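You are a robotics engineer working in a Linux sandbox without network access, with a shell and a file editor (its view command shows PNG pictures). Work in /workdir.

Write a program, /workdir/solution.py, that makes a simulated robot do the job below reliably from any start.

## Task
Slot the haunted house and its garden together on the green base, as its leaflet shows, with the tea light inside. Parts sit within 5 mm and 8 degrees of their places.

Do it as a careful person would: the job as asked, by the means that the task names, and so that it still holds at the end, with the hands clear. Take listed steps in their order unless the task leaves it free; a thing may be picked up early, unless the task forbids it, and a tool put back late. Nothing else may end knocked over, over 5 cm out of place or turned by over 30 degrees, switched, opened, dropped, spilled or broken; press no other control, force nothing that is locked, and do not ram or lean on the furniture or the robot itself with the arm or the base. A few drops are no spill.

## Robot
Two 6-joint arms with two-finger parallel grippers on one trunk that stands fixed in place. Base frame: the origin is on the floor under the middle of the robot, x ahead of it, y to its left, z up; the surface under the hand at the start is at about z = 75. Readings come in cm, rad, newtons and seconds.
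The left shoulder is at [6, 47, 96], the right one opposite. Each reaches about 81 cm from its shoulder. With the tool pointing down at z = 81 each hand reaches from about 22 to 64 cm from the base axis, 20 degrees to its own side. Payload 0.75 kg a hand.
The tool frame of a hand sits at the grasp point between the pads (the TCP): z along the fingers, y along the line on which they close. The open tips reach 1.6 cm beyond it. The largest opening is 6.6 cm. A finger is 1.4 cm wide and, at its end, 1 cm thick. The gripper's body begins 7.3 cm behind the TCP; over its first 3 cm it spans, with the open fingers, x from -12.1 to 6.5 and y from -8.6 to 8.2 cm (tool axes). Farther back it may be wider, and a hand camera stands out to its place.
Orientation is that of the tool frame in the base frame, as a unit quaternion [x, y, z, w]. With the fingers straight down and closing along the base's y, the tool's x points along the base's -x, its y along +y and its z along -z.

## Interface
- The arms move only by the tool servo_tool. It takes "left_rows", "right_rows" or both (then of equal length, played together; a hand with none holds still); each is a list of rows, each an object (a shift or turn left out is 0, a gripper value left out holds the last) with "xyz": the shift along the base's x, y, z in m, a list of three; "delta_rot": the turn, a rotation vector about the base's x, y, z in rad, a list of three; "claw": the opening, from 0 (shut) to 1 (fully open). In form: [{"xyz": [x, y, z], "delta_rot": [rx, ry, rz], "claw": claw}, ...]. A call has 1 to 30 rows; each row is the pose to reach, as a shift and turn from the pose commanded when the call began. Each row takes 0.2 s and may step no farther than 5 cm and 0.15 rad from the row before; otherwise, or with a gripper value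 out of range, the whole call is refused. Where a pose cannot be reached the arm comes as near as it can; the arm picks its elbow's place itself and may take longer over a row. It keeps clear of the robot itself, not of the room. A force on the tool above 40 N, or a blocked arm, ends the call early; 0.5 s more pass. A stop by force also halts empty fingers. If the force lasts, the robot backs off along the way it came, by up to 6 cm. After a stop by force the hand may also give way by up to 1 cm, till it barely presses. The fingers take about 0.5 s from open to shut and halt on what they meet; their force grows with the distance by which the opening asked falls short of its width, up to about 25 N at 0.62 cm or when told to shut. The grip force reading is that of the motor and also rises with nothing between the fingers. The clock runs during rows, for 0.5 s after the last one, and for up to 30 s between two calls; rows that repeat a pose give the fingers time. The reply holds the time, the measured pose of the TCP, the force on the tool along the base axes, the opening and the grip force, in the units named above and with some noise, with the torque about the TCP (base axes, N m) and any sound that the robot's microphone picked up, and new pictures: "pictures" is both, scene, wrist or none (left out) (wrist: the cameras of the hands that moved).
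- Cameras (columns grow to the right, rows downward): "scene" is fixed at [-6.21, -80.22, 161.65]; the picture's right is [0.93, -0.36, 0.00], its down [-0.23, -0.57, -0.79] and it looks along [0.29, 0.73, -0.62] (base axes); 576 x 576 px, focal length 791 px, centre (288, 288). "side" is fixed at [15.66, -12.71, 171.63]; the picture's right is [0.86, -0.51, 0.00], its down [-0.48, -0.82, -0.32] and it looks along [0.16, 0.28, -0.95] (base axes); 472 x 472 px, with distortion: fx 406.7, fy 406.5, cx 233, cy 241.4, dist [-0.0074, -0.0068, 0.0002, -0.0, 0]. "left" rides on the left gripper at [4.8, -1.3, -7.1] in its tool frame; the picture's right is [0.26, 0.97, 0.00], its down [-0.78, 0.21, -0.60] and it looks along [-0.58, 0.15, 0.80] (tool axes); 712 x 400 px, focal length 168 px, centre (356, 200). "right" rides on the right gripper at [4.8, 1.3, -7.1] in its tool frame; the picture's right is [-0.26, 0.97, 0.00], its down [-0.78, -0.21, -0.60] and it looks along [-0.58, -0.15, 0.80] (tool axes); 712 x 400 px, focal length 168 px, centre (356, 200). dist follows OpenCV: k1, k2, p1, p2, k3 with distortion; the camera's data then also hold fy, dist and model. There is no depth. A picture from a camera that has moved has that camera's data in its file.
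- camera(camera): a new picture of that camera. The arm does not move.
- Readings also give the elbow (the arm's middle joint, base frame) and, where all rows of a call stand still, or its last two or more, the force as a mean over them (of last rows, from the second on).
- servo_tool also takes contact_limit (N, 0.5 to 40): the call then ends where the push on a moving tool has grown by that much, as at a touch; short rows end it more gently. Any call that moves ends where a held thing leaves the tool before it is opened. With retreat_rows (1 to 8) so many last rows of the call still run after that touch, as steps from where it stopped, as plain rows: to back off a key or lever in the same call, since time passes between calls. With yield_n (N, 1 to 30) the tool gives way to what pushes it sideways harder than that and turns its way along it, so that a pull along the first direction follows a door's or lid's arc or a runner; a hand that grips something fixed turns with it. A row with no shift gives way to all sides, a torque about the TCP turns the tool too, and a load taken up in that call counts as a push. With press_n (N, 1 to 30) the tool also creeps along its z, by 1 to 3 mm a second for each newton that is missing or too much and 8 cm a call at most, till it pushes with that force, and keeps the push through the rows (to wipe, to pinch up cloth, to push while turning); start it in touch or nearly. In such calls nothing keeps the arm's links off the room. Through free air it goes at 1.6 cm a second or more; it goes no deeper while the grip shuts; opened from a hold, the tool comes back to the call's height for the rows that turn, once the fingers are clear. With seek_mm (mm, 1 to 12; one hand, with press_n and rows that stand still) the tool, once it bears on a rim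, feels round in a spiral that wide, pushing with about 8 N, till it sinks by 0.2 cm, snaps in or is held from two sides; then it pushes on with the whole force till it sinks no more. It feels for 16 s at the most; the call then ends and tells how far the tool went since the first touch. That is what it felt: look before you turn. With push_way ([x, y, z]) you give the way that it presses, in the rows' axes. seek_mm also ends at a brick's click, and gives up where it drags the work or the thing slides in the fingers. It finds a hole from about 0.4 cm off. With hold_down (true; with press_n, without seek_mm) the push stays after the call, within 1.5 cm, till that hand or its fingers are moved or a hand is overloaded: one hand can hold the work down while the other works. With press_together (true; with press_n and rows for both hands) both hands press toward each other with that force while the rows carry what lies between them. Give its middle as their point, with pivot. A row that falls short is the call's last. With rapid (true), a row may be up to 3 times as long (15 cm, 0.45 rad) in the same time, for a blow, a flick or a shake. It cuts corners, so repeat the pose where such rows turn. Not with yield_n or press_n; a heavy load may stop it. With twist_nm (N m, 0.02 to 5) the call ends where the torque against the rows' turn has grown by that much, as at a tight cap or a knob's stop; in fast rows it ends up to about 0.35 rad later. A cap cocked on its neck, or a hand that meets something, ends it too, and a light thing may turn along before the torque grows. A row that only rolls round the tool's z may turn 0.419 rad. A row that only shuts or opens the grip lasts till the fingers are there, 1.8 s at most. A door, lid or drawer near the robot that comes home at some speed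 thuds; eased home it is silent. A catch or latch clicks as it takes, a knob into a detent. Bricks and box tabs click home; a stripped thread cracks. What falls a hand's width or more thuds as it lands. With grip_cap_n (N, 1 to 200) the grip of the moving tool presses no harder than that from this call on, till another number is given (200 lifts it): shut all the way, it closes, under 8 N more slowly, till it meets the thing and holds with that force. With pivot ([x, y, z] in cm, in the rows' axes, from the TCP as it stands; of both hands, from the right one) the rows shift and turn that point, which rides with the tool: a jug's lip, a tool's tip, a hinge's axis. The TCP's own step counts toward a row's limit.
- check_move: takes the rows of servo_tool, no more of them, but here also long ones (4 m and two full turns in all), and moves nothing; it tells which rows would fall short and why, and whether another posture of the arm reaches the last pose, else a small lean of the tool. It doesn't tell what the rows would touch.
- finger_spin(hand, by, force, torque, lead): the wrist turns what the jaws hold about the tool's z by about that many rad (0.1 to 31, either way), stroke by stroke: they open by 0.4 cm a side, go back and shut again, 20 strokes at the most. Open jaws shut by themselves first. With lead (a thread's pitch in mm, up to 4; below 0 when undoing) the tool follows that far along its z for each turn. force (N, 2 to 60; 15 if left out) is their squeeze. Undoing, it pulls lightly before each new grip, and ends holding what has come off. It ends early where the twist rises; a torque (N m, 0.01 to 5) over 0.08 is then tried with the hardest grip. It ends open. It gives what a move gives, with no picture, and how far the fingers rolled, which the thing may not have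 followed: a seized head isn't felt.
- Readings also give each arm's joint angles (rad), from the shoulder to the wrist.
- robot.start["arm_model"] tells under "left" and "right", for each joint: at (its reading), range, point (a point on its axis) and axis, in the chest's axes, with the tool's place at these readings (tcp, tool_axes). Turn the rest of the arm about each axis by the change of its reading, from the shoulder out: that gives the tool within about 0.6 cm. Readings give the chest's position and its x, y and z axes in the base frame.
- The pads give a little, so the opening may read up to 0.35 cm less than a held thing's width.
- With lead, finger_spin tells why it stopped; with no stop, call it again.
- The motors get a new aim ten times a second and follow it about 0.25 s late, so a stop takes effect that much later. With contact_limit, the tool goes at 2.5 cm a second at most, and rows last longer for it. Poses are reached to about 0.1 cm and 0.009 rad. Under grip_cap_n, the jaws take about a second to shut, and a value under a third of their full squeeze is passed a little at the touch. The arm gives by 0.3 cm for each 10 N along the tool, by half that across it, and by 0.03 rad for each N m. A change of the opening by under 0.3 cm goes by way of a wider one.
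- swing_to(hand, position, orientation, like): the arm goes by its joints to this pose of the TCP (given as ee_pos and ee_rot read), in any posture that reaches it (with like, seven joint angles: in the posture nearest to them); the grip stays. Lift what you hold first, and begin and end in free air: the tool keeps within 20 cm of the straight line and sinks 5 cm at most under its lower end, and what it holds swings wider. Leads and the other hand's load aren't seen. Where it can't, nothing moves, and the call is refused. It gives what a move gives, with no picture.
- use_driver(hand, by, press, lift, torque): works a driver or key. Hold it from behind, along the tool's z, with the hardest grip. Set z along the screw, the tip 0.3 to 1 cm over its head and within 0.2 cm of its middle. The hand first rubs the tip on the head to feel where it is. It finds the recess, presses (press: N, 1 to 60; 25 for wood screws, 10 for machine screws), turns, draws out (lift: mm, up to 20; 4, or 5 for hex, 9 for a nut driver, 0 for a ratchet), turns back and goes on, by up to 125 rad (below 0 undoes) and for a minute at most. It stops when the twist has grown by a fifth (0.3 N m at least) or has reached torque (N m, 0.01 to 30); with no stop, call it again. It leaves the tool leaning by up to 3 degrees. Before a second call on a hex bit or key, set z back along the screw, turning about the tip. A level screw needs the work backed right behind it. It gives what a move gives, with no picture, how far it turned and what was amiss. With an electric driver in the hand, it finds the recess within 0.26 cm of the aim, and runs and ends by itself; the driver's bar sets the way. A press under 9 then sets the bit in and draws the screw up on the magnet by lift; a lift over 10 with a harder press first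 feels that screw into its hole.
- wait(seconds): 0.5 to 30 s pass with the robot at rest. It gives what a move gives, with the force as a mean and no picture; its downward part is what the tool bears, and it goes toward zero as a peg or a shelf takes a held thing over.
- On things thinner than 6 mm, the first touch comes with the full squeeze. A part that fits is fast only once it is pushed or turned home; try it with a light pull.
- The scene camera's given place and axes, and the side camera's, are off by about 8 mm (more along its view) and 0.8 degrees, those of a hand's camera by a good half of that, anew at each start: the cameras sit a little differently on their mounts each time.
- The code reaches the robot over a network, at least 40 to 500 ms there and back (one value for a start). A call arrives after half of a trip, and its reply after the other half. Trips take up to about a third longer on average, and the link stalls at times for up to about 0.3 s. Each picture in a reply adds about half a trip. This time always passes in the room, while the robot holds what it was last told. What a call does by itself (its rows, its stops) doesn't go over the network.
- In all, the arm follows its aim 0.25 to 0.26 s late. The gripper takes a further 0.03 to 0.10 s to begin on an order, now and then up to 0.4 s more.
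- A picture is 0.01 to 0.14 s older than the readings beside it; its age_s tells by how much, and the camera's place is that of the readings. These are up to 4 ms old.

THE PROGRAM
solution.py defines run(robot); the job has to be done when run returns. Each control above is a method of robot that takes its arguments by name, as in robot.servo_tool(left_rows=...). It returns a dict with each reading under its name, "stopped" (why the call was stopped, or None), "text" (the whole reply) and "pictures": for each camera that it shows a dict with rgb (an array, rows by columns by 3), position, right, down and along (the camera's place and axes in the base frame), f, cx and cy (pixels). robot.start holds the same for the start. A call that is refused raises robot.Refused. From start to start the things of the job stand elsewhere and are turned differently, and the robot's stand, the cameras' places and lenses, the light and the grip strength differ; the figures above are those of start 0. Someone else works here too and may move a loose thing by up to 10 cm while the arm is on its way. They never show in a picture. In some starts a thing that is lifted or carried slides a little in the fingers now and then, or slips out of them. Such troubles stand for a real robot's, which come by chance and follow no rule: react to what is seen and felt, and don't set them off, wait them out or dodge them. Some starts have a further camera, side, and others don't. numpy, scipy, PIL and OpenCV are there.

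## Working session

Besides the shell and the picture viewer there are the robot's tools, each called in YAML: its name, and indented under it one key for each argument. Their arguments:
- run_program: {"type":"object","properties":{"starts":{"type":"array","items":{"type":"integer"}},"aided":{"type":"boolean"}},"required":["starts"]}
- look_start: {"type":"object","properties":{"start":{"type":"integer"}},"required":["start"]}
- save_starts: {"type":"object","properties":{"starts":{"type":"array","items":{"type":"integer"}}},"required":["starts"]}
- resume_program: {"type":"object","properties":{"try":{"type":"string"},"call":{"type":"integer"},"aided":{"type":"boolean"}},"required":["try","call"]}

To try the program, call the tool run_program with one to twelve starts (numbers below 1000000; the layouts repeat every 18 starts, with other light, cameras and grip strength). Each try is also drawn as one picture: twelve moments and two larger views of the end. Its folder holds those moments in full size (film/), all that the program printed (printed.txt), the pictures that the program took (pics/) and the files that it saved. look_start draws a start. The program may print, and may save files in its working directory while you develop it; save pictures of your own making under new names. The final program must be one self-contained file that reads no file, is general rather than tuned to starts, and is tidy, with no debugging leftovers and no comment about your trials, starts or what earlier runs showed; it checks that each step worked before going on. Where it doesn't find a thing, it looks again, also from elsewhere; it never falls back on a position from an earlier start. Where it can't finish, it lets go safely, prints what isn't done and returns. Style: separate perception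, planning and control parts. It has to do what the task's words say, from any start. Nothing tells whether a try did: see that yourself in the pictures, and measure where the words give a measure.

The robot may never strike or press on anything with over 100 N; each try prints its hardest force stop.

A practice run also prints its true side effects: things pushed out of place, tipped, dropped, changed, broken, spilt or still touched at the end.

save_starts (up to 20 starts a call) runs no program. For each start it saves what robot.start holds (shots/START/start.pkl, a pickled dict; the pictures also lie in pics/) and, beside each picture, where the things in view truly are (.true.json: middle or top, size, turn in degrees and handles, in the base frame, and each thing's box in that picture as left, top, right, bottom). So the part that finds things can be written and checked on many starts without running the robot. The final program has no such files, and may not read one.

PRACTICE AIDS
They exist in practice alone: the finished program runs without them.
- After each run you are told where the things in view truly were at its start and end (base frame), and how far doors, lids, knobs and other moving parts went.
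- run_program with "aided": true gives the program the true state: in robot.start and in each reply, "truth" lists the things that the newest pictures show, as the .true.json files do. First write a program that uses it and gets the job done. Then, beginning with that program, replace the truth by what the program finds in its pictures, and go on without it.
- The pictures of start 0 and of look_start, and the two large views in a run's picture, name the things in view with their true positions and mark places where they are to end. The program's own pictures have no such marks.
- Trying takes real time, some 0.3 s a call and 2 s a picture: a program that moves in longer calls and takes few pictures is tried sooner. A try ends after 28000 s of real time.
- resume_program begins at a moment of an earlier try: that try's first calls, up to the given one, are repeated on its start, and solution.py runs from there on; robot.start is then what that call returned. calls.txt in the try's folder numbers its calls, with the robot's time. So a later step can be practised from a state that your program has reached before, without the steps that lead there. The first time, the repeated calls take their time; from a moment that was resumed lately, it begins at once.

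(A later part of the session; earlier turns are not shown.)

```bash
cd /workdir; cat dev/src/m1*.py
```

```text
# ==================================================================================================
# Models of the kit and of the hands
# ==================================================================================================

TABLE_Z = 75.0
SIDES = ("left", "right")

# OPEN stands for whatever the models don't cover, HIDDEN for the robot's own bulk.
(OPEN, HIDDEN, FINGER, GREEN, SAND, SLOT, BURNT, RECESS, PINE, OAK, DOWEL, PURPLE, YELLOW, MOON, ORANGE,
 BARK, BLACK, GREY, WHITE, SLATE, FLAME, STEM, PAPER) = range(23)
COLOURS = np.array([
    (170, 165, 160), (70, 64, 58), (80, 72, 64), (150, 175, 96), (235, 212, 160), (42, 32, 22),
    (95, 65, 45), (84, 63, 49), (235, 192, 140), (190, 150, 102), (160, 128, 90), (145, 86, 134),
    (260, 196, 82), (290, 250, 112), (240, 122, 55), (145, 97, 63), (75, 62, 55), (152, 140, 130),
    (255, 235, 216), (70, 62, 58), (300, 240, 150), (120, 115, 45), (270, 250, 232)], np.float32)

PLY = 0.3
BOARD = 1.5
TAB_DEPTH = 1.0
MOUTH = 0.57
PLATE_AXES = np.array([[0, 0, 1, 0], [1, 0, 0, 0], [0, 1, 0, 0], [0, 0, 0, 1]], float)


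@dataclass
class Hold:
    """A place on a part for the finger tips, what they span there and how much it is shunned."""

    y: float
    z: float
    width: float = PLY
    cost: float = 0.0


@dataclass
class Shape:
    """What a thing looks like and how it may be held.

    A plate stands in its own y-z plane with its shoulders at z = 0. `pinches` are the holds for
    fingers that close along x, and `waists` those on the edges of a plate that has fallen flat.
    `foot` is the half width and the lowest z of what goes into a slot. `rests` are the ways in which
    it may lie on a level surface, as the turn about its y in degrees.
    """

    solids: list
    kind: str = "fixture"
    pinches: tuple = ()
    waists: tuple = ()
    foot: tuple = (0.0, 0.0)
    rests: tuple = (0,)

    @property
    def round(self):
        return self.kind in ("light", "pumpkin")

    def __post_init__(self):
        self.corners = np.concatenate([solid.corners for solid in self.solids])
        self.centre = (self.corners.min(0) + self.corners.max(0)) / 2
        points = np.concatenate([solid.edge_point for solid in self.solids] +
                                [solid.surface(0.5)[0] for solid in self.solids] + [self.corners])
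        self.points = points[np.unique(np.round(points / 0.3), axis=0, return_index=True)[1]]
        self.radius = np.linalg.norm(self.corners - self.centre, axis=1).max()

    def skin(self):
        """Samples of the surface as rows of point, normal, material and area; rare colours count more."""
        pitch, rows = self.radius / (5 if self.round else 11), []
        for solid in self.solids:
            points, faces = solid.surface(pitch, 0.02)
            rows.append(np.c_[points, solid.normal[faces], solid.material[faces],
                              np.full(len(faces), pitch ** 2)])
        rows = np.concatenate(rows)
        for material in np.unique(rows[:, 6]):
            rows[rows[:, 6] == material, 7] /= max(np.mean(rows[:, 6] == material), 0.03) ** 0.35
        return rows[rows[:, 6] != OPEN]


def resting(shape, tip, yaw=0.0):
    """The pose of a shape, tipped over by so many degrees, with its centre over the origin."""
    turn = pose(yaw=yaw, pitch=tip)
    x, y, _ = apply(turn, shape.centre)
    return moved(turn, [-x, -y, -apply(turn, shape.corners)[:, 2].min()])


def mirrored(*pieces):
    """The whole outline from the pieces of its right half, which run from bottom to top."""
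    half = np.concatenate([np.asarray(piece, float).reshape(-1, 2) for piece in pieces])
    return np.r_[half, (half * [-1, 1])[::-1][half[::-1, 0] > 1e-6]]


def tab(half_width, middle=0.0):
    """The outline of a chamfered tab; of one in the middle, only the right half."""
    right = np.array([(half_width - 0.15, -TAB_DEPTH), (half_width, -0.75), (half_width, 0)])
    return np.r_[right[::-1] * [-1, 1], right] + [middle, 0] if middle else right


def window(middle, half_width, bottom, top):
    return np.r_[[(middle - half_width, bottom), (middle + half_width, bottom)],
                 arc(middle, top - half_width, half_width, 0, 180, 7)]


def plywood(outline, paint, decals=(), frame=np.eye(4)):
    """A plate cut from plywood, painted alike on both faces and burnt at the edges."""
    both = [(level(loop, PLY / 2), colour) for loop, colour in decals]
    both += [(level(loop, -PLY / 2)[::-1], colour) for loop, colour in decals]
    return loft([level(outline, z) for z in (-PLY / 2, PLY / 2)], BURNT, paint, both,
                frame @ PLATE_AXES, convex=False)


def plate(outline, paint, decals, pinches, waists=()):
    """A flat part, with the (y, z) of its pinches, the best first, and the (z, width) of its waists."""
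    lowest = outline[:, 1].min()
    foot = np.abs(outline[outline[:, 1] < lowest + 0.5, 0]).max(), lowest
    return Shape([plywood(outline, paint, decals)], "plate",
                 tuple(Hold(y, z, PLY, 0.7 * rank) for rank, (y, z) in enumerate(pinches)),
                 tuple(Hold(0, z, width) for z, width in waists), foot, (90, 0))


def plates():
    """The flat parts of the kit."""
    gable = [(5.2, 0), (5.2, 6.2), (4.42, 6.83), (4.19, 6.3), (4.19, 3.1), (3.81, 3.1), (3.81, 6.3),
             (3.58, 6.85), (3.58, 7.51), (0, 10.4)]
    gable_pinches = ((0, 8.2), (1.6, 7.2), (-1.6, 7.2))
    pickets = [[(y + 0.35, 2.1), (y + 0.35, 2.55), (y, 3.0), (y - 0.35, 2.55), (y - 0.35, 2.1)]
               for y in (3.85, 2.75, 1.65, 0.55)]
    both = (-1, 1)
    return {
        "rear wall": plate(
            mirrored(tab(2.2), gable), PURPLE,
            [(window(1.72 * s, 0.82, 2.58, 5.4), YELLOW) for s in both],
            gable_pinches),
        "door wall": plate(
            mirrored(tab(0.8, 2.4), gable), PURPLE,
            [(window(2.52 * s, 0.62, 2.16, 4.62), YELLOW) for s in both] +
            [(window(0, 1.12, 0.04, 4.05), ORANGE), (arc(0, 7.0, 1.12), YELLOW)],
            gable_pinches),
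        "side wall": plate(
            mirrored([(2.78, 0), (3.01, 0.55), (3.01, 3.1), (3.39, 3.1), (3.39, 0.55), (3.62, 0),
                      (4.4, 0), (4.4, 6.6)]), PURPLE,
            [(window(1.1 * s, 0.68, 2.17, 5.05), YELLOW) for s in both], ((0, 4.7),)),
        "fence": plate(
            mirrored(tab(2.8), [(4.2, 0)], *pickets), WHITE,
            [(rectangle(1.1 * k - 0.2, 1.1 * k + 0.2, 0.75, 1.6), OPEN) for k in range(-3, 4)],
            ((0, 1.2), (2.2, 1.7), (-2.2, 1.7))),
        "moon": plate(
            mirrored(tab(1.0), [(1.5, 0), (0.38, 0.8)], arc(0, 8.8, 2.31, -80.5, 90, 14)), MOON,
            [(mirrored([(1.48, 0), (0.38, 0.8)]), BLACK), (rectangle(-0.38, 0.38, 0.8, 6.5), BLACK)],
            ((0, 8.6),), ((8.8, 4.6), (5.2, 0.76), (3.2, 0.76))),
        "forked tree": plate(
            mirrored(tab(1.2), [(1.7, 0), (0.85, 0.8), (0.8, 4.42), (2.0, 6.3), (3.05, 7.25),
                                (2.8, 7.6), (2.1, 7.0), (2.03, 8.25), (2.8, 9.25), (2.55, 9.5),
                                (1.97, 8.95), (1.87, 9.8), (1.32, 9.8), (1.6, 6.85), (0.45, 5.15),
                                (0.19, 4.8), (0.19, 2.2)]), BARK, [],
            ((0, 3.4), (1.75, 6.3), (-1.75, 6.3)), ((3.5, 1.6), (2.2, 1.65))),
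        "tall tree": plate(
            mirrored([(0.19, 2.2), (0.19, 0.55), (0.42, 0), (1.7, 0), (0.84, 0.85), (0.7, 5.58),
                      (2.45, 6.7), (2.9, 8.8), (2.38, 8.92), (2.03, 7.05), (0.52, 6.08),
                      (0.1, 10.8)]), BARK, [],
            ((0, 7.4), (0, 9.0), (2.2, 6.8), (-2.2, 6.8)), ((4.6, 1.45), (3.3, 1.55))),
        "ghost": plate(
            mirrored(tab(1.4), [(2.0, 0), (1.6, 2.22), (2.2, 3.2)], arc(0, 4.2, 1.41, -23, 90, 7)),
            WHITE, [(arc(0, 3.5, 0.3, count=8), BLACK)] +
            [(arc(0.5 * s, 4.45, 0.24, count=8), BLACK) for s in both], ((0, 3.6),), ((4.3, 2.8), (2.1, 3.3))),
        "gate": plate(
            mirrored(tab(1.64), [(2.2, 0)], arc(0, 2.4, 2.21, 0, 90, 7)), ORANGE,
            [(rectangle(0.7 * k - 0.12, 0.7 * k + 0.12, 0.6, top), BLACK)
             for k, top in zip(range(-2, 3), (3.15, 3.65, 3.8, 3.65, 3.15))],
            ((0, 2.9), (0, 3.3)), ((2.0, 4.4),)),
        "gravestone": plate(
            mirrored(tab(0.8), [(1.4, 0)], arc(0, 2.4, 1.41, 0, 90, 6)), GREY,
            [(rectangle(-0.15, 0.15, 1.15, 3.0), BLACK), (rectangle(-0.7, 0.7, 2.15, 2.45), BLACK)],
            ((0, 2.0),), ((2.0, 2.8),)),
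        "bat": plate(
            mirrored([(0.19, 0.78), (0.19, 0.35), (0.38, 0), (0.62, 0), (0.68, 1.3), (1.3, 1.68),
                      (1.9, 1.45), (2.25, 2.0), (2.9, 2.02), (2.45, 3.27), (1.5, 3.0), (0.6, 2.48),
                      (0.5, 3.2), (0.2, 2.8)]), BLACK, [],
            ((0, 2.05), (1.4, 1.7), (-1.4, 1.7)), ((0.75, 1.3),)),
    }


RIDGE = 0.386
CREST = 1.8
EAVES = 4.89


def roof():
    """Two slabs, a keel and a notched crest. The ridge runs along y, with the origin under it."""
    slabs = [loft([level([(0, 0), (6.05, -EAVES), (6.24, -4.656), (0, RIDGE)], z) for z in (-4.6, 4.6)],
                  SLATE, BURNT, frame=pose(yaw=yaw) @ PLATE_AXES) for yaw in (90, -90)]
    keel = loft([level(rectangle(-0.85, 0.85, -y, y), z) for y, z in ((2.4, -1.75), (2.95, -0.7))], DOWEL)
    crest = plywood(mirrored([(3.2, -0.1), (3.2, CREST), (0.42, CREST), (0.19, CREST - 0.55),
                              (0.19, CREST - 1.0)]), ORANGE, frame=pose(z=RIDGE))
    return Shape(slabs + [keel, crest], "roof", (Hold(0, RIDGE + 0.35),))


def tea_light():
    """Where the fingers find no room beside its body, they take it by its plastic flame."""
    return Shape([lathe([(1.88, 0), (1.88, 1.68)], WHITE, 24),
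                  lathe([(0.25, 1.95), (0.42, 2.55), (0.3, 3.15), (0.06, 3.8)], FLAME, 8)],
                 "light", (Hold(0, 1.3, 3.8), Hold(0, 1.6, 3.8, 1.0), Hold(0, 2.65, 0.8, 2.5)), rests=(0, 90, 132))


PEG = 0.8


def pumpkin():
    """The origin is where the peg leaves the body."""
    return Shape([lathe([(0.5, 0), (1.15, 0.3), (1.38, 0.95), (1.32, 1.5), (1.02, 2.05)], ORANGE),
                  lathe([(0.16, -PEG), (0.29, -0.6), (0.29, 0.02)], OAK, 8),
                  lathe([(0.2, 2.03), (0.17, 2.8)], STEM, 8)],
                 "pumpkin", (Hold(0, 1.1, 2.76),), foot=(0.29, -PEG), rests=(0, 48, 110))


def board(half_x, half_y, paint, sides, decals):
    """A slab with its origin in the middle of its top."""
    outline = rectangle(-half_x, half_x, -half_y, half_y)
    return Shape([loft([level(outline, z) for z in (-BOARD, 0)], sides, paint,
                       [(level(loop, 0), colour) for loop, colour in decals])])


def slot_marks(slots, width):
    """The dark openings of slots, each given as (x, y, half the length of the tab that it takes)."""
    lip = width / 2 - 0.12
    return [(rectangle(x - width / 2, x + width / 2, y - half - lip, y + half + lip), SLOT)
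            for x, y, half in slots]


SLOTS = {
    "base": ((6.4, -10.3, 1.0), (6.2, 0, 2.2), (4.3, 10, 1.2), (1.0, -10.3, 1.4), (-0.2, 2.4, 0.8),
             (-0.2, -2.4, 0.8), (-2.8, 10, 0.8), (-7.4, 7.8, 2.8), (-7.4, -7.8, 2.8), (-7.4, 0, 1.64)),
    "wall rack": ((10.5, 0, 2.2), (6.3, 2.4, 0.8), (6.3, -2.4, 0.8), (2.1, 0, 4.4), (-2.1, 0, 4.4),
                  (-6.3, 0, 2.8), (-10.5, 0, 2.8)),
    "garden rack": ((8.8, 0, 1.0), (4.6, 4.2, 1.2), (4.6, -4.4, 1.7), (0.4, 4.2, 1.64), (0.4, -4.0, 1.4),
                    (-3.8, 4.2, 0.8), (-3.8, -3.8, 0.68)),
}
HOLES = {"base": ((-3.9, 4.2), (-3.9, -5.2)), "wall rack": (), "garden rack": ((-8.6, 3.0), (-8.6, -3.0))}
RECESS_DEPTH = 0.4
LEAFLET_LEAN = 31.0


def fixtures():
    holes = {name: [(arc(x, y, 0.46 if name == "base" else 0.34, count=10), SLOT) for x, y in spots]
             for name, spots in HOLES.items()}
    path = [([(-8.95, -1.9), (-0.33, -0.97), (-0.33, 0.97), (-8.95, 1.9)], SAND)]
    recess = [(arc(3, 0, 2.03, count=24), RECESS)]
    return {
        "base": board(8.97, 13.47, GREEN, SLOT,
                      path + recess + holes["base"] + slot_marks(SLOTS["base"], MOUTH)),
        "wall rack": board(12.55, 6.0, OAK, DOWEL, slot_marks(SLOTS["wall rack"], 0.36)),
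        "garden rack": board(10.8, 8.0, PINE, DOWEL,
                             holes["garden rack"] + slot_marks(SLOTS["garden rack"], 0.36)),
        "leaflet": Shape([box(0, 0.3, -21.4, 21.4, 0, 31.2, PAPER, pose(pitch=LEAFLET_LEAN))]),
    }


def kit():
    """The shape of every thing by its name."""
    shapes = {**fixtures(), **plates(), "roof": roof(), "tea light": tea_light(), "pumpkin": pumpkin()}
    for name in ("side wall", "fence", "pumpkin"):
        shapes["first " + name] = shapes["second " + name] = shapes.pop(name)
    return shapes


SHAPES = kit()


def tipped(frame):
    """Whether a part in this pose has fallen over."""
    return angle_between(frame[:3, 2], UP) > 45


def edgewise(name, grip):
    """Whether a grip, the tool's pose in a part's frame, is one on the edges of a plate."""
    return SHAPES[name].kind == "plate" and abs(grip[1, 1]) > 0.7


# The rack in which each plate comes, and its place there.
RACKED = {
    "rear wall": ("wall rack", pose(10.5, 0)),
    "door wall": ("wall rack", pose(6.3, 0)),
    "first side wall": ("wall rack", pose(2.1, 0, -TAB_DEPTH)),
    "second side wall": ("wall rack", pose(-2.1, 0, -TAB_DEPTH)),
    "first fence": ("wall rack", pose(-6.3, 0)),
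    "second fence": ("wall rack", pose(-10.5, 0)),
    "moon": ("garden rack", pose(8.8, 0)),
    "forked tree": ("garden rack", pose(4.6, 4.2)),
    "tall tree": ("garden rack", pose(4.6, -4.4, -TAB_DEPTH)),
    "gate": ("garden rack", pose(0.4, 4.2)),
    "ghost": ("garden rack", pose(0.4, -4.0)),
    "gravestone": ("garden rack", pose(-3.8, 4.2)),
    "bat": ("garden rack", pose(-3.8, -3.8, -0.9)),
}

# The steps of the leaflet: each part with its place on the base, whose x points to its rear.
STEPS = {
    "tea light": pose(3, 0, -RECESS_DEPTH),
    "door wall": pose(-0.2, 0),
    "rear wall": pose(6.2, 0),
    "first side wall": pose(3, -4, yaw=90),
    "second side wall": pose(3, 4, yaw=90),
    "roof": pose(3, 0, 10.4, yaw=90),
    "bat": pose(3, 0, 10.4 + RIDGE + CREST - 1.78),
    "forked tree": pose(4.3, 10),
    "tall tree": pose(4.3, 10, yaw=90),
    "gravestone": pose(-2.8, 10),
    "ghost": pose(1.0, -10.3),
    "moon": pose(6.4, -10.3),
    "first pumpkin": pose(-3.9, 4.2),
    "second pumpkin": pose(-3.9, -5.2),
    "gate": pose(-7.4, 0),
    "first fence": pose(-7.4, -7.8),
    "second fence": pose(-7.4, 7.8),
}

# The parts that are set on another part, and those that have to wait for another one.
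SUPPORT = {"bat": "roof", "tall tree": "forked tree"}
NEEDS = {**dict(zip(list(STEPS)[1:7], STEPS)), **SUPPORT}

# The heights over its place at which a part enters what guides it, if not the length of a tab.
ENTRIES = {"tea light": (RECESS_DEPTH,), "first side wall": (6.85, 3.75), "second side wall": (6.85, 3.75),
           "roof": (1.8,), "bat": (1.78,), "tall tree": (5.3, 2.95),
           "first pumpkin": (PEG,), "second pumpkin": (PEG,)}

# The hand, in its tool frame. A finger is given by rows of z, its two x and its inner and outer y.
MAX_GAP = 6.6
TIP = np.array([0.35, 0.0, 1.63])
FINGER_TIP = ((-1.5, -1.233, 1.47, 0.3, 1.5), (1.63, -0.138, 0.837, 0.0, 0.194))
FINGER_NECK = ((-5.5, -2.8, 3.3, 0.1, 2.75), (-1.5, -1.28, 1.55, 0.25, 1.56))
FINGER_ROOT = ((-7.3, -2.4, 2.6, 0.2, 2.9), (-5.5, -2.8, 3.3, 0.1, 2.75))


def finger(rows, sign, material):
    return loft([level(rectangle(x0, x1, sign * y0, sign * y1), z) for z, x0, x1, y0, y1 in rows], material)


FINGERS = {sign: (finger(FINGER_TIP, sign, FINGER), finger(FINGER_NECK, sign, HIDDEN),
                  finger(FINGER_ROOT, sign, HIDDEN)) for sign in (-1, 1)}
PALM = (box(-3.6, 3.6, -8.4, 8.4, -10.9, -7.3, HIDDEN),
        box(-12.1, -3.6, -4.5, 4.5, -15.0, -9.5, HIDDEN),
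        box(-3.6, 3.6, -3.6, 3.6, -23.0, -10.9, HIDDEN))
CAMERA_HOUSING = {"left": box(3.0, 6.5, -3.2, 0.2, -9.8, -6.9, HIDDEN),
                  "right": box(3.0, 6.5, -0.2, 3.2, -9.8, -6.9, HIDDEN)}
CAMERA_MOUNT = {"left": from_twist([4.8, -1.3, -7.1, -0.5440, -0.4188, 1.2640]),
                "right": from_twist([4.8, 1.3, -7.1, -0.4489, -0.5823, 1.7595])}
FOREARM = box(-3.5, 3.5, -3.5, 3.5, -3.0, 33.0, HIDDEN)
STAND = box(-20.0, 17.7, -62.0, 62.0, 60.0, 83.7, OPEN)
ARM_FOOT = (lathe([(10.0, -13.0), (10.0, -7.6), (5.3, -3.4)], HIDDEN), lathe([(5.5, -8.0), (5.0, 4.0)], HIDDEN))


def finger_solids(gap):
    """The pieces of both fingers with their poses in the tool frame."""
    return [(solid, pose(y=sign * gap / 2)) for sign in (-1, 1) for solid in FINGERS[sign]]


def hand_solids(side, gap):
    return finger_solids(gap) + [(solid, np.eye(4)) for solid in (*PALM, CAMERA_HOUSING[side])]


class Chain:
    """The kinematics of one arm, whose last three axes meet in the wrist."""

    JOINTS = [0, 1, 3, 4, 5, 6]

    def __init__(self, model, chest):
        self.home = np.array(model["at"])[self.JOINTS]
        self.limits = np.array(model["range"])[self.JOINTS]
        self.point = np.array(model["point"])[self.JOINTS] + chest
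        self.axis = unit(np.array(model["axis"])[self.JOINTS])
        self.tool = pose(*(np.array(model["tcp"]) + chest))
        self.tool[:3, :3] = Rotation.from_matrix(np.array(model["tool_axes"]).T).as_matrix()
        self.shoulder, self.elbow, self.wrist = self.point[[1, 2, 4]]

    def links(self, joints):
        """How far each link has moved from its pose in the model."""
        motion, result = np.eye(4), []
        for axis, point, angle in zip(self.axis, self.point, joints - self.home):
            turn = from_twist(np.r_[0, 0, 0, axis * angle])
            turn[:3, 3] = point - turn[:3, :3] @ point
            motion = motion @ turn
            result.append(motion)
        return result

    def forward(self, joints):
        return self.links(joints)[-1] @ self.tool

    def twists(self, joints):
        """The twist of the tool, about the base's origin, for a turn of each joint."""
        links = np.array(self.links(joints))
        axes = np.einsum("jab,jb->ja", links[:, :3, :3], self.axis)
        points = np.einsum("jab,jb->ja", links[:, :3, :3], self.point) + links[:, :3, 3]
        return np.r_[np.cross(points, axes).T, axes.T]

    def swung(self, joints, height):
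        """The joints after the shoulder alone has raised the tool by this height."""
        shoulder = self.twists(joints)[:, 1]
        rise = (shoulder[:3] + np.cross(shoulder[3:], self.forward(joints)[:3, 3]))[2]
        return joints + np.eye(6)[1] * height / rise

    def forearm(self, joints):
        """A frame at the elbow whose z points to the wrist."""
        along = unit(self.wrist - self.elbow)
        frame = pose(*self.elbow)
        frame[:3, :3] = np.c_[self.axis[2], np.cross(along, self.axis[2]), along]
        return self.links(joints)[2] @ frame

    def _turn_onto(self, joint, start, end):
        axis = self.axis[joint]
        return np.arctan2(axis @ skew(start) @ end, start @ end - (axis @ start) * (axis @ end))

    def _turn(self, joint, angle):
        return cv2.Rodrigues(self.axis[joint] * angle)[0]

    def _wrapped(self, joint, change):
        return (self.home[joint] + change + np.pi) % (2 * np.pi) - np.pi

    def solve(self, tool):
        """The joints for a tool pose, elbow up and wrist bent down; None where it is too far."""
        motion = tool @ inverse(self.tool)
        reach = apply(motion, self.wrist) - self.shoulder
        upper, lower = self.elbow - self.shoulder, self.wrist - self.elbow
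        cosine = (reach @ reach - upper @ upper - lower @ lower) / (
            2 * np.linalg.norm(upper) * np.linalg.norm(lower))
        if abs(cosine) >= 1:
            return None
        waist = self._turn_onto(0, skew(self.axis[1]) @ UP, reach)
        elbow = np.arccos(cosine) - self._turn_onto(2, upper, lower)
        turn = self._turn(0, waist)
        lift = self._turn_onto(1, upper + self._turn(2, elbow) @ lower, turn.T @ reach)
        rest = (turn @ self._turn(1, lift) @ self._turn(2, elbow)).T @ motion[:3, :3]
        aim = rest @ self.axis[5]
        pitch = np.arccos(np.clip(aim @ self.axis[3], -1, 1)) - self.home[4]
        roll = self._turn_onto(3, self._turn(4, pitch) @ self.axis[5], aim)
        rest = (self._turn(3, roll) @ self._turn(4, pitch)).T @ rest
        spin = self._turn_onto(5, self.axis[4], rest @ self.axis[4])
        changes = waist, lift, elbow, roll, pitch, spin
        return np.array([self._wrapped(joint, change) for joint, change in enumerate(changes)])
```

```bash
cd /workdir; cat dev/src/m3*.py
```

```text
# ==================================================================================================
# Planning
# ==================================================================================================

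FREE = 2.5
ROOMY, TIGHT = np.array([1.0, 1.3, 1.5]), np.array([0.35, 0.7, 0.5])
STEEP, STEEPEST = 52.0, 66.0
UNSTEADY = ("roof", "bat")
TABLE = box(-50, 150, -150, 150, TABLE_Z - 10, TABLE_Z, HIDDEN)
UNSEEN = (box(0, 150, -150, 150, TABLE_Z, TABLE_Z + 13, HIDDEN), box(58, 150, -150, 150, TABLE_Z, 101, HIDDEN))
ROOM_WALL = box(-100, 150, 59, 100, 0, 200, HIDDEN)
NEIGHBOURS = box(-20, 30, -60, -17, -BOARD, 3.0, HIDDEN)
GRIP_AXES = pose(yaw=90, roll=180)
HAND_DOWN = pose(yaw=180, roll=180)


class Setback(Exception):
    """A step did not work out, and the part has to be looked at afresh."""


def outline_points(solids, pitch):
    points = np.concatenate([np.r_[solid.corners, solid.edge_point] for solid in solids])
    return points[np.unique(np.round(points / pitch), axis=0, return_index=True)[1]]


FINGER_POINTS = {sign: np.r_[FINGERS[sign][0].corners, outline_points(FINGERS[sign], 1.0)] for sign in (-1, 1)}
PALM_POINTS = {side: outline_points([*PALM, CAMERA_HOUSING[side]], 1.5) for side in SIDES}
FOREARM_POINTS = outline_points([FOREARM], 3.0)


def other(side):
    return SIDES[1 - SIDES.index(side)]


def reachable(chain, tool, longest=0.98):
    """The joints for a tool pose, if they stay off their limits and off a straight elbow or wrist."""
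    joints = chain.solve(tool)
    if joints is None or joints[4] < 0.3 or stretch(chain, tool) > longest:
        return None
    return joints if within_limits(chain, joints, 0.14) else None


def within_limits(chain, joints, margin):
    """Whether joints keep a margin from their ends. The shoulder, which reads truest, needs less."""
    margin = margin * np.array([1, 0.4, 1, 1, 1, 1])
    return bool((joints > chain.limits[:, 0] + margin).all() and (joints < chain.limits[:, 1] - margin).all())


def stretch(chain, tool):
    """The share of the arm's length that a tool pose takes."""
    length = np.linalg.norm(chain.elbow - chain.shoulder) + np.linalg.norm(chain.wrist - chain.elbow)
    return np.linalg.norm(apply(tool @ inverse(chain.tool), chain.wrist) - chain.shoulder) / length


def from_blocks(blocks, points):
    """The least distance of points from convex blocks, each (frame's inverse, solid, margin)."""
    return min(solid.distance(apply(frame, points)).min() - margin for frame, solid, margin in blocks)


class Obstacles:
    """What one arm has to keep clear of: the ground, the robot's body and the things."""

    def __init__(self, world, side, without=None, with_other_arm=True):
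        self.side, self.chain, self.error = side, world.chains[side], world.error(side)
        self.ground = [(np.eye(4), TABLE, 0.0)]
        self.ground += [(inverse(world.frame(name)), SHAPES[name].solids[0], 0.0)
                        for name in BOARDS if name in world.local]
        self.body = [(np.eye(4), STAND, 0.0)]
        self.body += [(pose(*-chain.shoulder), solid, 0.0) for chain in world.chains.values() for solid in ARM_FOOT]
        self.blocks = [(np.eye(4), solid, 0.0) for solid in UNSEEN]
        if "leaflet" in world.local:
            self.blocks = [(inverse(world.frame("leaflet")), SHAPES["leaflet"].solids[0], 0.0),
                           (inverse(world.frame("garden rack")), NEIGHBOURS, 0.0)]
        self.blocks.append((np.eye(4), ROOM_WALL, 0.0))
        clouds = [np.zeros((1, 4))]
        for name in world.things():
            if SHAPES[name].kind != "fixture" and name != without and world.parent[name] != side:
                points = apply(world.frame(name), SHAPES[name].points)
                unsteady = name in UNSTEADY and world.parent[name] == "base" and name != SUPPORT.get(without)
                clouds.append(np.c_[points, np.full(len(points), 0.4 * unsteady)])
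        self.points, self.margins = np.split(np.concatenate(clouds), [3], axis=1)
        self.tree = cKDTree(self.points)
        if with_other_arm:
            self.add_arm(world, other(side))

    def add_arm(self, world, side):
        tool = world.frame(side)
        self.blocks += [(inverse(tool @ local), solid, 0.5) for solid, local in hand_solids(side, world.gaps[side])]
        self.blocks.append((inverse(world.chains[side].forearm(world.true_joints(side))), FOREARM, 1.5))

    def part_clearance(self, name, frame):
        points = apply(frame, SHAPES[name].points[::2])
        return min(from_blocks(self.ground + self.body + self.blocks, points),
                   self.tree.query(points, distance_upper_bound=6)[0].min())

    def from_hand(self, tool, gap, points, margins=0.0):
        """The least distance of points from the hand."""
        points = apply(inverse(tool), points)
        near = (np.abs(points - [-3, 0, -10]) < [14, 13, 16]).all(1)
        points, margins = points[near], np.broadcast_to(margins, near.shape)[near]
        return min((solid.distance(points - local[:3, 3]) - margins).min(initial=np.inf)
                   for solid, local in hand_solids(self.side, gap))

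    def clearances(self, joints, gap):
        """The least distances of hand and forearm from the ground, the body and the things.

        The robot guards its body by its readings, so the hand has to be clear of it by these as well.
        """
        tool = self.chain.forward(joints)
        hand = np.concatenate([PALM_POINTS[self.side]] +
                              [FINGER_POINTS[sign] + [0, sign * gap / 2, 0] for sign in (-1, 1)])
        arm = np.r_[apply(tool, hand), apply(self.chain.forearm(joints), FOREARM_POINTS)]
        body = from_blocks(self.body, arm)
        if body < FREE + 2:
            body = min(body, from_blocks(self.body, apply(self.chain.forward(joints - self.error), hand)))
        things = min(from_blocks(self.blocks, arm), self.from_hand(tool, gap, self.points, self.margins[:, 0]))
        return np.array([from_blocks(self.ground, arm), body, things])

    def clearance(self, joints, gap):
        return self.clearances(joints, gap).min()


class Traveller:
    """Finds ways through free air for one arm and what it holds, while its fingers go to a `gap`."""

    def __init__(self, world, side, gap=None, with_other_arm=True):
        self.chain, self.start = world.chains[side], world.true_joints(side)
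        self.gaps = [world.gaps[side]] + ([gap] if gap and abs(gap - world.gaps[side]) > 0.3 else [])
        self.obstacles = Obstacles(world, side, with_other_arm=with_other_arm)
        self.load = world.held(side)
        self.grip = world.local.get(self.load)

    def clearance(self, joints):
        least = min(self.obstacles.clearance(joints, gap) for gap in self.gaps)
        if self.load:
            least = min(least, self.obstacles.part_clearance(self.load, self.chain.forward(joints) @ self.grip))
        return least

    def raised(self, tool, height, slant=0.0):
        """The joints for a pose this much higher, drawn towards the shoulder where the reach is short."""
        inward = unit((self.chain.shoulder - tool[:3, 3]) * [1, 1, 0])
        for draw in (0, 0.05, 0.12, 0.25, 0.5, 1.0):
            lifted = moved(tool, height * (UP + slant + draw * inward))
            if stretch(self.chain, lifted) < 0.986 - 0.0012 * min(height, 10):
                joints = self.chain.solve(lifted)
                if joints is not None and within_limits(self.chain, joints, 0.1):
                    return joints
        return None

    def slant(self, tool):
        """The sideways shift for each cm of height with which hand and load rise most freely from a pose."""
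        def crowding(slant):
            rises = [self.raised(tool, height, slant) for height in (1, 2, 3, 4.5, 6, 8)]
            return sum(9 if joints is None else max(1.8 - self.clearance(joints), 0) ** 2 for joints in rises)

        backwards = tool[:3, 2] / tool[2, 2] - UP
        return min((0 * backwards, backwards / 2, backwards), key=crowding)

    def free_above(self, tool, least=0.0, slant=0.0):
        """The joints for the lowest pose above a tool pose that lies in free air, or else the freest."""
        best = (-np.inf, None)
        for height in np.arange(least, least + 17, 1.0):
            joints = self.raised(tool, height, slant)
            if joints is not None:
                best = max(best, (min(self.clearance(joints), FREE), joints), key=lambda entry: entry[0])
                if best[0] >= FREE:
                    break
        return best[1]

    def _is_clear(self, stations, needed):
        for start, end in zip(stations, stations[1:]):
            count = int(np.abs((end - start) * [60, 60, 45, 25, 25, 12]).max() / 1.5) + 2
            shares = np.random.default_rng(0).permutation(np.linspace(0, 1, count))
            if any(self.clearance(start + share * (end - start)) < needed for share in shares):
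                return False
        return True

    def route(self, goal, squeeze=0.0):
        """Stations in joint space that lead to the goal, by way of higher poses or a detour if need be.

        The way may pass things nearer than is usual by `squeeze`.
        """
        @functools.cache
        def tops(height):
            ends = self.start, goal
            found = [self.raised(tool, height - tool[2, 3]) if height > (tool := self.chain.forward(end))[2, 3]
                     else end for end in ends]
            usable = all(top is not None and self._is_clear([end, top], needed) for end, top in zip(ends, found))
            return found if usable else None

        needed = min(FREE - 0.5 - squeeze, min(map(self.clearance, (self.start, goal))) - 0.3 - squeeze / 3)
        draws = np.random.default_rng(0).standard_normal((16, 6)) * [0.3, 0.2, 0.3, 0.3, 0.3, 0.3]
        high = [0.5, 0, 0, 0.5, 0.5, 0.5] * (self.start + goal) + [0, -0.3, 1.7, 0, 0, 0]
        detours = [[parking(self.chain)], *([joints] for joints in high + draws
                                            if joints[4] > 0.3 and within_limits(self.chain, joints, 0.14))]
        for between, height in itertools.product([[], *detours], (0, 92, 97, 102, 108, 114)):
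            if tops(height) and self._is_clear(stations := [tops(height)[0], *between, tops(height)[1]], needed):
                return [*stations, goal]
        return None

    def any_route(self, goal):
        """The roomiest of the routes, down to a narrow one."""
        return next(filter(None, (self.route(goal, squeeze) for squeeze in (0.0, 0.5, 1.0))), None)


def parking(chain):
    """The joints at which an arm is out of the other's way."""
    return chain.solve(moved(HAND_DOWN, chain.shoulder + [24, -np.sign(chain.shoulder[1]) * 8, 10]))


@dataclass
class Place:
    """A pose for a part, given in a parent, and the heights over it at which the part enters a guide."""

    parent: str
    local: np.ndarray
    entries: tuple = (0.0,)
    final: bool = False

    def frame(self, world):
        return world.frame(self.parent) @ self.local


def final_place(name):
    parent = SUPPORT.get(name, "base")
    local = inverse(STEPS.get(parent, np.eye(4))) @ STEPS[name]
    return Place(parent, local, ENTRIES.get(name, (TAB_DEPTH,)), True)


class Descent:
    """The way of a held part down to a place: at a slant while it is high, and then straight.

    `aside` shifts the aim across the part.
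    """

    def __init__(self, world, name, place):
        self.world, self.name, self.place = world, name, place
        self.side, self.grip = world.parent[name], world.local[name]
        self.clear, self.slant, self.aside = place.entries[0] + 1.0, 0.0, 0.0
        traveller = Traveller(world, self.side, with_other_arm=False)
        self.slant = traveller.slant(self.tool(self.clear))
        self.top = traveller.free_above(self.tool(self.clear), 1, self.slant)

    def tool(self, height):
        """The tool's pose that has the part this high over its place."""
        shift = height * UP + max(height - self.clear, 0) * self.slant
        frame = moved(self.place.frame(self.world) @ pose(x=self.aside), shift)
        return frame @ inverse(self.world.local[self.name])

    def joints(self, height):
        joints = self.world.chains[self.side].solve(self.tool(height))
        if joints is None:
            raise Setback("the place is out of reach")
        return joints

    def height(self):
        return self.world.frame(self.name)[2, 3] - self.place.frame(self.world)[2, 3]

    def foot(self):
        """The part's lowest end in the tool frame."""
        return self.world.local[self.name] @ pose(z=SHAPES[self.name].foot[1])


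def pad(name):
    """The point of the tool that comes to a part's hold."""
    return TIP - 0.5 * SHAPES[name].round * UP


def hold_of(name, grip):
    _, y, z = apply(grip, pad(name))
    holds = SHAPES[name].waists if edgewise(name, grip) else SHAPES[name].pinches
    return min(holds, key=lambda hold: np.hypot(hold.y - y, hold.z - z))


def opening(name, grip, releasing=False):
    """The gap with which the fingers come to a part, or leave it."""
    width = hold_of(name, grip).width
    return min(MAX_GAP, width + ((1.8, 1.1) if width > PLY else (1.6, 0.8))[releasing])


@functools.cache
def grips(name, fallen):
    """The ways to take a part, each as a grip and a cost.

    A plate that lies flat is taken by its edges, with the lower corner of the slanting finger tips.
    """
    shape = SHAPES[name]
    if shape.kind == "plate" and fallen:
        return [(pose(0, hold.y, hold.z, pitch=sign * slope, roll=180) @
                 pose(*[0.49 * sign * np.sign(90 - slope), 0, 0] - TIP), hold.cost)
                for hold in shape.waists for sign in (-1, 1) for slope in (33, 39, 45, 51, 57, 72, 90, 108, 126)]
    limit = 162 if shape.kind == "pumpkin" or fallen else 63 if shape.round else 45
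    twists = (0, -22, 22, -44, 44, -66, 66) if shape.kind == "pumpkin" else (0,)
    return [(pose(0, hold.y, hold.z, pitch=twist, roll=tilt) @ GRIP_AXES @ pose(*-pad(name)),
             hold.cost + abs(twist) / 4)
            for hold in shape.pinches for twist in twists for tilt in range(-limit, limit + 1, 18 if twist else 9)]


def spins(name):
    """The turns about its own z that leave a part as it is."""
    return [pose(yaw=yaw) for yaw in range(0, 360, 15 if SHAPES[name].round else 180)]


def levelled(name, frame):
    """The pose of a round part, spun so that its y is level."""
    rise = frame[2, :2]
    if SHAPES[name].round and np.linalg.norm(rise) > 0.2:
        return frame @ pose(yaw=np.degrees(np.arctan2(rise[1], rise[0])))
    return frame


class Handling:
    """Rates the ways in which the arms can take a part from a pose or leave it there.

    The part has to go straight up from that pose, or come straight down to it, by `rise`.
    """

    def __init__(self, world, name, frame, taking, rise=0.0):
        self.name, self.frame, self.chains = name, levelled(name, frame), world.chains
        self.taking, self.rise = taking, rise
        self.steep = STEEPEST if world.parent[name] in SIDES else STEEP
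        self.obstacles = {side: Obstacles(world, side, name, with_other_arm=False) for side in SIDES}
        self.own = apply(self.frame, SHAPES[name].points)
        self.spun, self.reached, self.rated = self.frame @ np.array(spins(name)), {}, {}

    def postures(self, side, grip):
        """The spins at which an arm reaches a grip, each with a cost that leaves out the obstacles."""
        chain, key = self.chains[side], (side, grip.tobytes())
        if key not in self.reached:
            tools, found = self.spun @ grip, []
            leans = np.degrees(np.arccos(np.clip(-tools[:, 2, 2], -1, 1)))
            for index in np.flatnonzero((leans < STEEPEST) & (np.abs(tools[:, 2, 1]) < 0.4)):
                tool, lean = tools[index], leans[index]
                if (joints := reachable(chain, tool, 0.99)) is None:
                    continue
                length = max(stretch(chain, tool), stretch(chain, moved(tool, self.rise * UP)))
                if length < 0.997:
                    excesses = [(lean - self.steep) / 3, (length - 0.94) / 0.03, (length - 0.98) / 0.003,
                                (joints[1] - 1.05) / 0.06, (0.7 - joints[4]) / 0.3]
                    strains = [lean / 25, tool[2, 1] / 0.12, joints[5] / 3.5, *np.maximum(excesses, 0)]
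                    found.append((np.square(strains).sum(), joints, self.spun[index]))
            self.reached[key] = sorted(found, key=lambda entry: entry[0])
        return self.reached[key]

    def best(self, side, grip):
        """The least cost of a grip, and the part's pose with the spin that gives it."""
        key, best = (side, grip.tobytes()), (np.inf, None)
        if key not in self.rated:
            for cost, joints, frame in self.postures(side, grip):
                if cost < best[0]:
                    cost += self._crowding(side, joints, frame, grip, best[0] - cost)
                    best = min(best, (cost, frame), key=lambda entry: entry[0])
            self.rated[key] = best
        return self.rated[key]

    def _crowding(self, side, joints, frame, grip, bound):
        """The cost of the tightest spots on the way straight up from a grip."""
        obstacles, least, cost = self.obstacles[side], np.full(3, np.inf), 0.0
        tool, gap = frame @ grip, opening(self.name, grip, not self.taking)
        away = -tool[:3, 2] if edgewise(self.name, grip) else UP
        for height in (0, 1.5, 3.5, 6, 9):
            joints = self.chains[side].solve(moved(tool, height * UP)) if height else joints
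            if joints is None:
                return cost if height > max(self.rise, 3.5) else np.inf
            least = np.minimum(least, obstacles.clearances(joints, gap))
            if least.min() < -0.1 or obstacles.from_hand(moved(tool, height * away), gap, self.own) < 0.03:
                return np.inf
            cost = ([2, 8, 5] * np.maximum(ROOMY - least, 0) ** 2 + 30 * np.maximum(TIGHT - least, 0)).sum()
            if cost > bound:
                break
        return cost


def best_leg(source, target, choices, limit=np.inf):
    """The cheapest of the (side, grip, cost) choices that suits both ends, as (cost, side, grip).

    Where none is cheaper than the limit, that is returned, with no side and no grip.
    """
    ends, bounds, best = [end for end in (source, target) if end], [], (limit, None, None)
    for side, grip, cost in choices:
        if cost < limit and all(end.postures(side, grip) for end in ends):
            bounds.append((cost + sum(end.postures(side, grip)[0][0] for end in ends), side, grip, cost))
    for bound, side, grip, cost in sorted(bounds, key=lambda entry: entry[0]):
        if bound < best[0]:
            for end in ends:
                cost += end.best(side, grip)[0] if cost < best[0] else 0
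            best = min(best, (cost, side, grip), key=lambda entry: entry[0])
    return best


def spare_slots(world, name):
    """Free slots or holes of the base in which a part can stand for a while."""
    shape = SHAPES[name]
    half, lowest = shape.foot
    places = {"plate": [Place("base", pose(x, y, -TAB_DEPTH - lowest), (TAB_DEPTH,))
                        for x, y, length in sorted(SLOTS["base"], key=lambda slot: -slot[2]) if length >= half],
              "pumpkin": [Place("base", pose(x, y), (PEG,)) for x, y in HOLES["base"]]}.get(shape.kind, [])
    obstacles = Obstacles(world, SIDES[0], name, with_other_arm=False)
    return [place for place in places
            if obstacles.tree.query(apply(place.frame(world), shape.points))[0].min() > 0.8]


def spare_ground(world, name, boards=BOARDS):
    """Free, even spots on the boards where a part can lie for a while."""
    shape, found = SHAPES[name], []
    obstacles = Obstacles(world, SIDES[0], name, with_other_arm=False)
    support = 2.0 if shape.round else shape.radius - 1.5
    for board in boards:
        half_x, half_y = SHAPES[board].corners.max(0)[:2] - support - 0.5
        pits = [(x, y + along) for x, y, half in SLOTS[board] for along in np.linspace(-half, half, 7)]
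        pits += [*HOLES[board], *([(3, 0), *arc(3, 0, 2)] if board == "base" else [])]
        for spot in itertools.product(np.arange(-half_x, half_x, 1.0), np.arange(-half_y, half_y, 1.0)):
            centre = apply(world.frame(board), [*spot, 1.5])
            room = obstacles.tree.query(centre)[0] - shape.radius
            if room > 2.4 and (not shape.round or np.linalg.norm(np.subtract(pits, spot), axis=1).min() > 1.9):
                far = max(np.linalg.norm(centre - world.chains[side].shoulder) for side in SIDES)
                found.append((far - 2 * min(room, 5), board, spot, centre))
    kept = []
    for _, board, spot, centre in sorted(found, key=lambda entry: entry[0]):
        if len(kept) < 5 and all(np.linalg.norm(centre - entry[2]) > 6 for entry in kept):
            kept.append((board, spot, centre))
    tips = {"pumpkin": shape.rests[1:], "plate": (90,)}.get(shape.kind, shape.rests[:1 + tipped(world.frame(name))])
    rests = [resting(shape, tip, yaw) for tip in tips for yaw in (range(0, 360, 90) if tip else (0,))]
    finger_room = 0.3 * (shape.kind == "plate")
    return [Place(board, pose(*spot, finger_room) @ rest) for board, spot, _ in kept for rest in rests]


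def above_free_spot(world, name):
    """Joints from which a held part can be lowered on to a free spot just as it hangs, or None."""
    side, shape = world.parent[name], SHAPES[name]
    traveller = Traveller(world, side, with_other_arm=False)
    bottom = np.r_[world.centre(name)[:2], apply(world.frame(name), shape.corners)[:, 2].min()]
    for place in spare_ground(world, name):
        tool = moved(world.frame(side), apply(place.frame(world), shape.centre) - bottom)
        joints = reachable(traveller.chain, tool)
        if joints is not None and traveller.obstacles.clearance(joints, MAX_GAP) > 0:
            return traveller.free_above(tool, 2)
    return None


@dataclass
class Transfer:
    """One arm takes a part from `source` with a grip and leaves it at a place."""

    cost: float
    side: str
    grip: np.ndarray
    source: np.ndarray
    place: Place


RELAY_COST = 7.0
JAM_COST = 20.0
STRANDED = 40.0


def built_up(world, name):
    """A copy of the world in which the steps before that of a part are done."""
    later = world.copy()
    for part in itertools.takewhile(lambda part: part != name, STEPS):
        later.put(part, "base", STEPS[part], SEATED)
    return later


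def plan_transfer(world, name, failed=(), jammed=(), later=None):
    """The next move of a part: to its final place or, where no grip serves both ends, to a spare one.

    Grips like the `failed` (side, grip) cost more, and so do the places at which the part, held as it is,
    has `jammed`. Given a `later` world, the part is set aside on a rack.
    """
    def surcharge(side, grip):
        return 3 * sum(side == hand and np.abs(to_twist(inverse(grip) @ tried) / spread(1, 12)).max() < 1
                       for hand, tried in failed)

    def toll(place):
        return JAM_COST * sum(np.linalg.norm((place.frame(world) - jam.frame(world))[:3, 3]) < 1 for jam in jammed)

    def choices(frame):
        return [(side, grip, cost + surcharge(side, grip))
                for side in SIDES for grip, cost in grips(name, tipped(frame))]

    def stops():
        if not later:
            yield from ((place, RELAY_COST) for place in spare_slots(world, name))
        if SHAPES[name].kind != "plate" or tipped(world.frame(name)):
            yield from ((place, RELAY_COST + 4) for place in spare_ground(world, name, BOARDS[bool(later):]))

    holder = world.parent[name] if world.parent[name] in SIDES else None
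    first = [(holder, inverse(world.local[name]), 0)] if holder else choices(world.frame(name))
    source = None if holder else Handling(world, name, world.frame(name), True)
    final = final_place(name)
    goal = Handling(later or world, name, final.frame(later or world), False, final.entries[0])
    direct = [(side, grip, cost + toll(final)) for side, grip, cost in first]
    best = (np.inf,) * 5 if later else (*best_leg(source, goal, direct), goal, final)
    for place, detour in stops():
        if best[0] < detour + 4:
            break
        stop, detour = Handling(world, name, place.frame(world), True), detour + toll(place)
        cost, side, grip = best_leg(source, stop, first, best[0] - detour - 2)
        if side and (holder or mismatch(SHAPES[name], stop.frame, source.frame) > 1):
            onward = Handling(later, name, place.frame(world), True) if later else stop
            second = choices(onward.frame)
            from_above = [(hand, way, price + angle_between(way[:3, 2], -UP) / 3) for hand, way, price in second]
            rest, last, _ = best_leg(onward, goal, second, best[0] - detour - cost)
            cost += detour + (rest if last else STRANDED + best_leg(onward, None, from_above)[0])
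            best = min(best, (cost, side, grip, stop, place), key=lambda option: option[0])
    cost, side, grip, target, place = best
    if not np.isfinite(cost):
        return None
    local = inverse(world.frame(place.parent)) @ target.best(side, grip)[1]
    return Transfer(cost, side, grip, source and source.best(side, grip)[1], replace(place, local=local))


def hemmed_in(world, name):
    """Whether a part had better be set aside before the others go up round it."""
    later = built_up(world, name)
    left = plan_transfer(later, name)
    if left and left.cost < 25:
        return False
    aside = plan_transfer(world, name, later=later)
    return bool(aside) and (not left or aside.cost + 5 < left.cost)


def sight_line(side):
    """A frame at a hand's camera whose z points at the part of the picture that the fingers leave free."""
    return pose(*CAMERA_MOUNT[side][:3, 3], pitch=-12)


def viewpoints(world, side, target, obstacles, elevations=(25, 42, 60), distances=(17, 22, 29)):
    """For each direction, the nearest reachable and free pose from which a camera looks at a point."""
    for elevation, azimuth in itertools.product(elevations, range(0, 360, 30)):
        for distance, spin in itertools.product(distances, (180, 0, 90, -90)):
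            sight = pose(*target, yaw=azimuth, pitch=-90 - elevation) @ pose(z=-distance, yaw=spin)
            tool = sight @ inverse(sight_line(side))
            joints = reachable(world.chains[side], tool)
            if (joints is not None and abs(joints[3]) < 1.4 and stretch(world.chains[side], tool) < 0.96 and
                    obstacles.clearance(joints, MAX_GAP) > FREE + 0.7):
                yield joints
                break


def blur_left(world, side, joints, name):
    """How uncertain a part's corners would still be after a look from these joints."""
    twin = world.supposing(side, joints)
    twin.gaps[side] = MAX_GAP
    edges = visible_edges(twin, View(twin, side), name)
    weight = edges.weight * np.where(edges.known.all(1), 1, 0.5)
    weight *= min(1.0, INDEPENDENT_EDGES / (weight.sum() + 1e-9))
    shape = SHAPES[name]
    carry = adjoint(pose(*shape.centre))
    prior = carry @ np.diag(spread((0.3 if shape.round else 0.1, 0.3, 0.3), 4) ** 2) @ carry.T
    after = np.linalg.inv(np.linalg.inv(prior) + (edges.rows.T * weight) @ edges.rows / EDGE_NOISE ** 2)
    corners = shape.corners * [0, 0, 1] if shape.round else shape.corners
    pull = np.concatenate([np.broadcast_to(np.eye(3), (len(corners), 3, 3)), -skew(corners)], axis=2)
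    return np.sqrt(np.einsum("nij,jk,nik->", pull, after, pull) / len(corners))


def best_viewpoints(world, side, name, obstacles):
    """Joints from which an arm can look at a part, the most telling first."""
    target, now = world.centre(name), world.true_joints(side)
    found = list(viewpoints(world, side, target, obstacles))
    if world.gaps[side] > MAX_GAP - 0.5 and obstacles.clearance(now, MAX_GAP) > FREE:
        found.append(now)
    return sorted(found, key=lambda joints: blur_left(world, side, joints, name) + 0.008 * np.abs(joints - now).max())


def search_viewpoint(world, side, spot, taken, distances):
    """Joints from which an arm looks closely down at a spot, away from the camera places already taken."""
    chain, now = world.chains[side], world.true_joints(side)

    def cost(joints):
        camera = apply(chain.forward(joints), CAMERA_MOUNT[side][:3, 3])
        apart = min([np.linalg.norm(camera - place) for place in taken] + [14])
        return np.abs(joints - now).max() - apart / 3 + np.linalg.norm(camera - spot) / 3

    obstacles = Obstacles(world, side, with_other_arm=False)
    return min(viewpoints(world, side, spot, obstacles, (45, 60, 75), distances), key=cost, default=None)
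```

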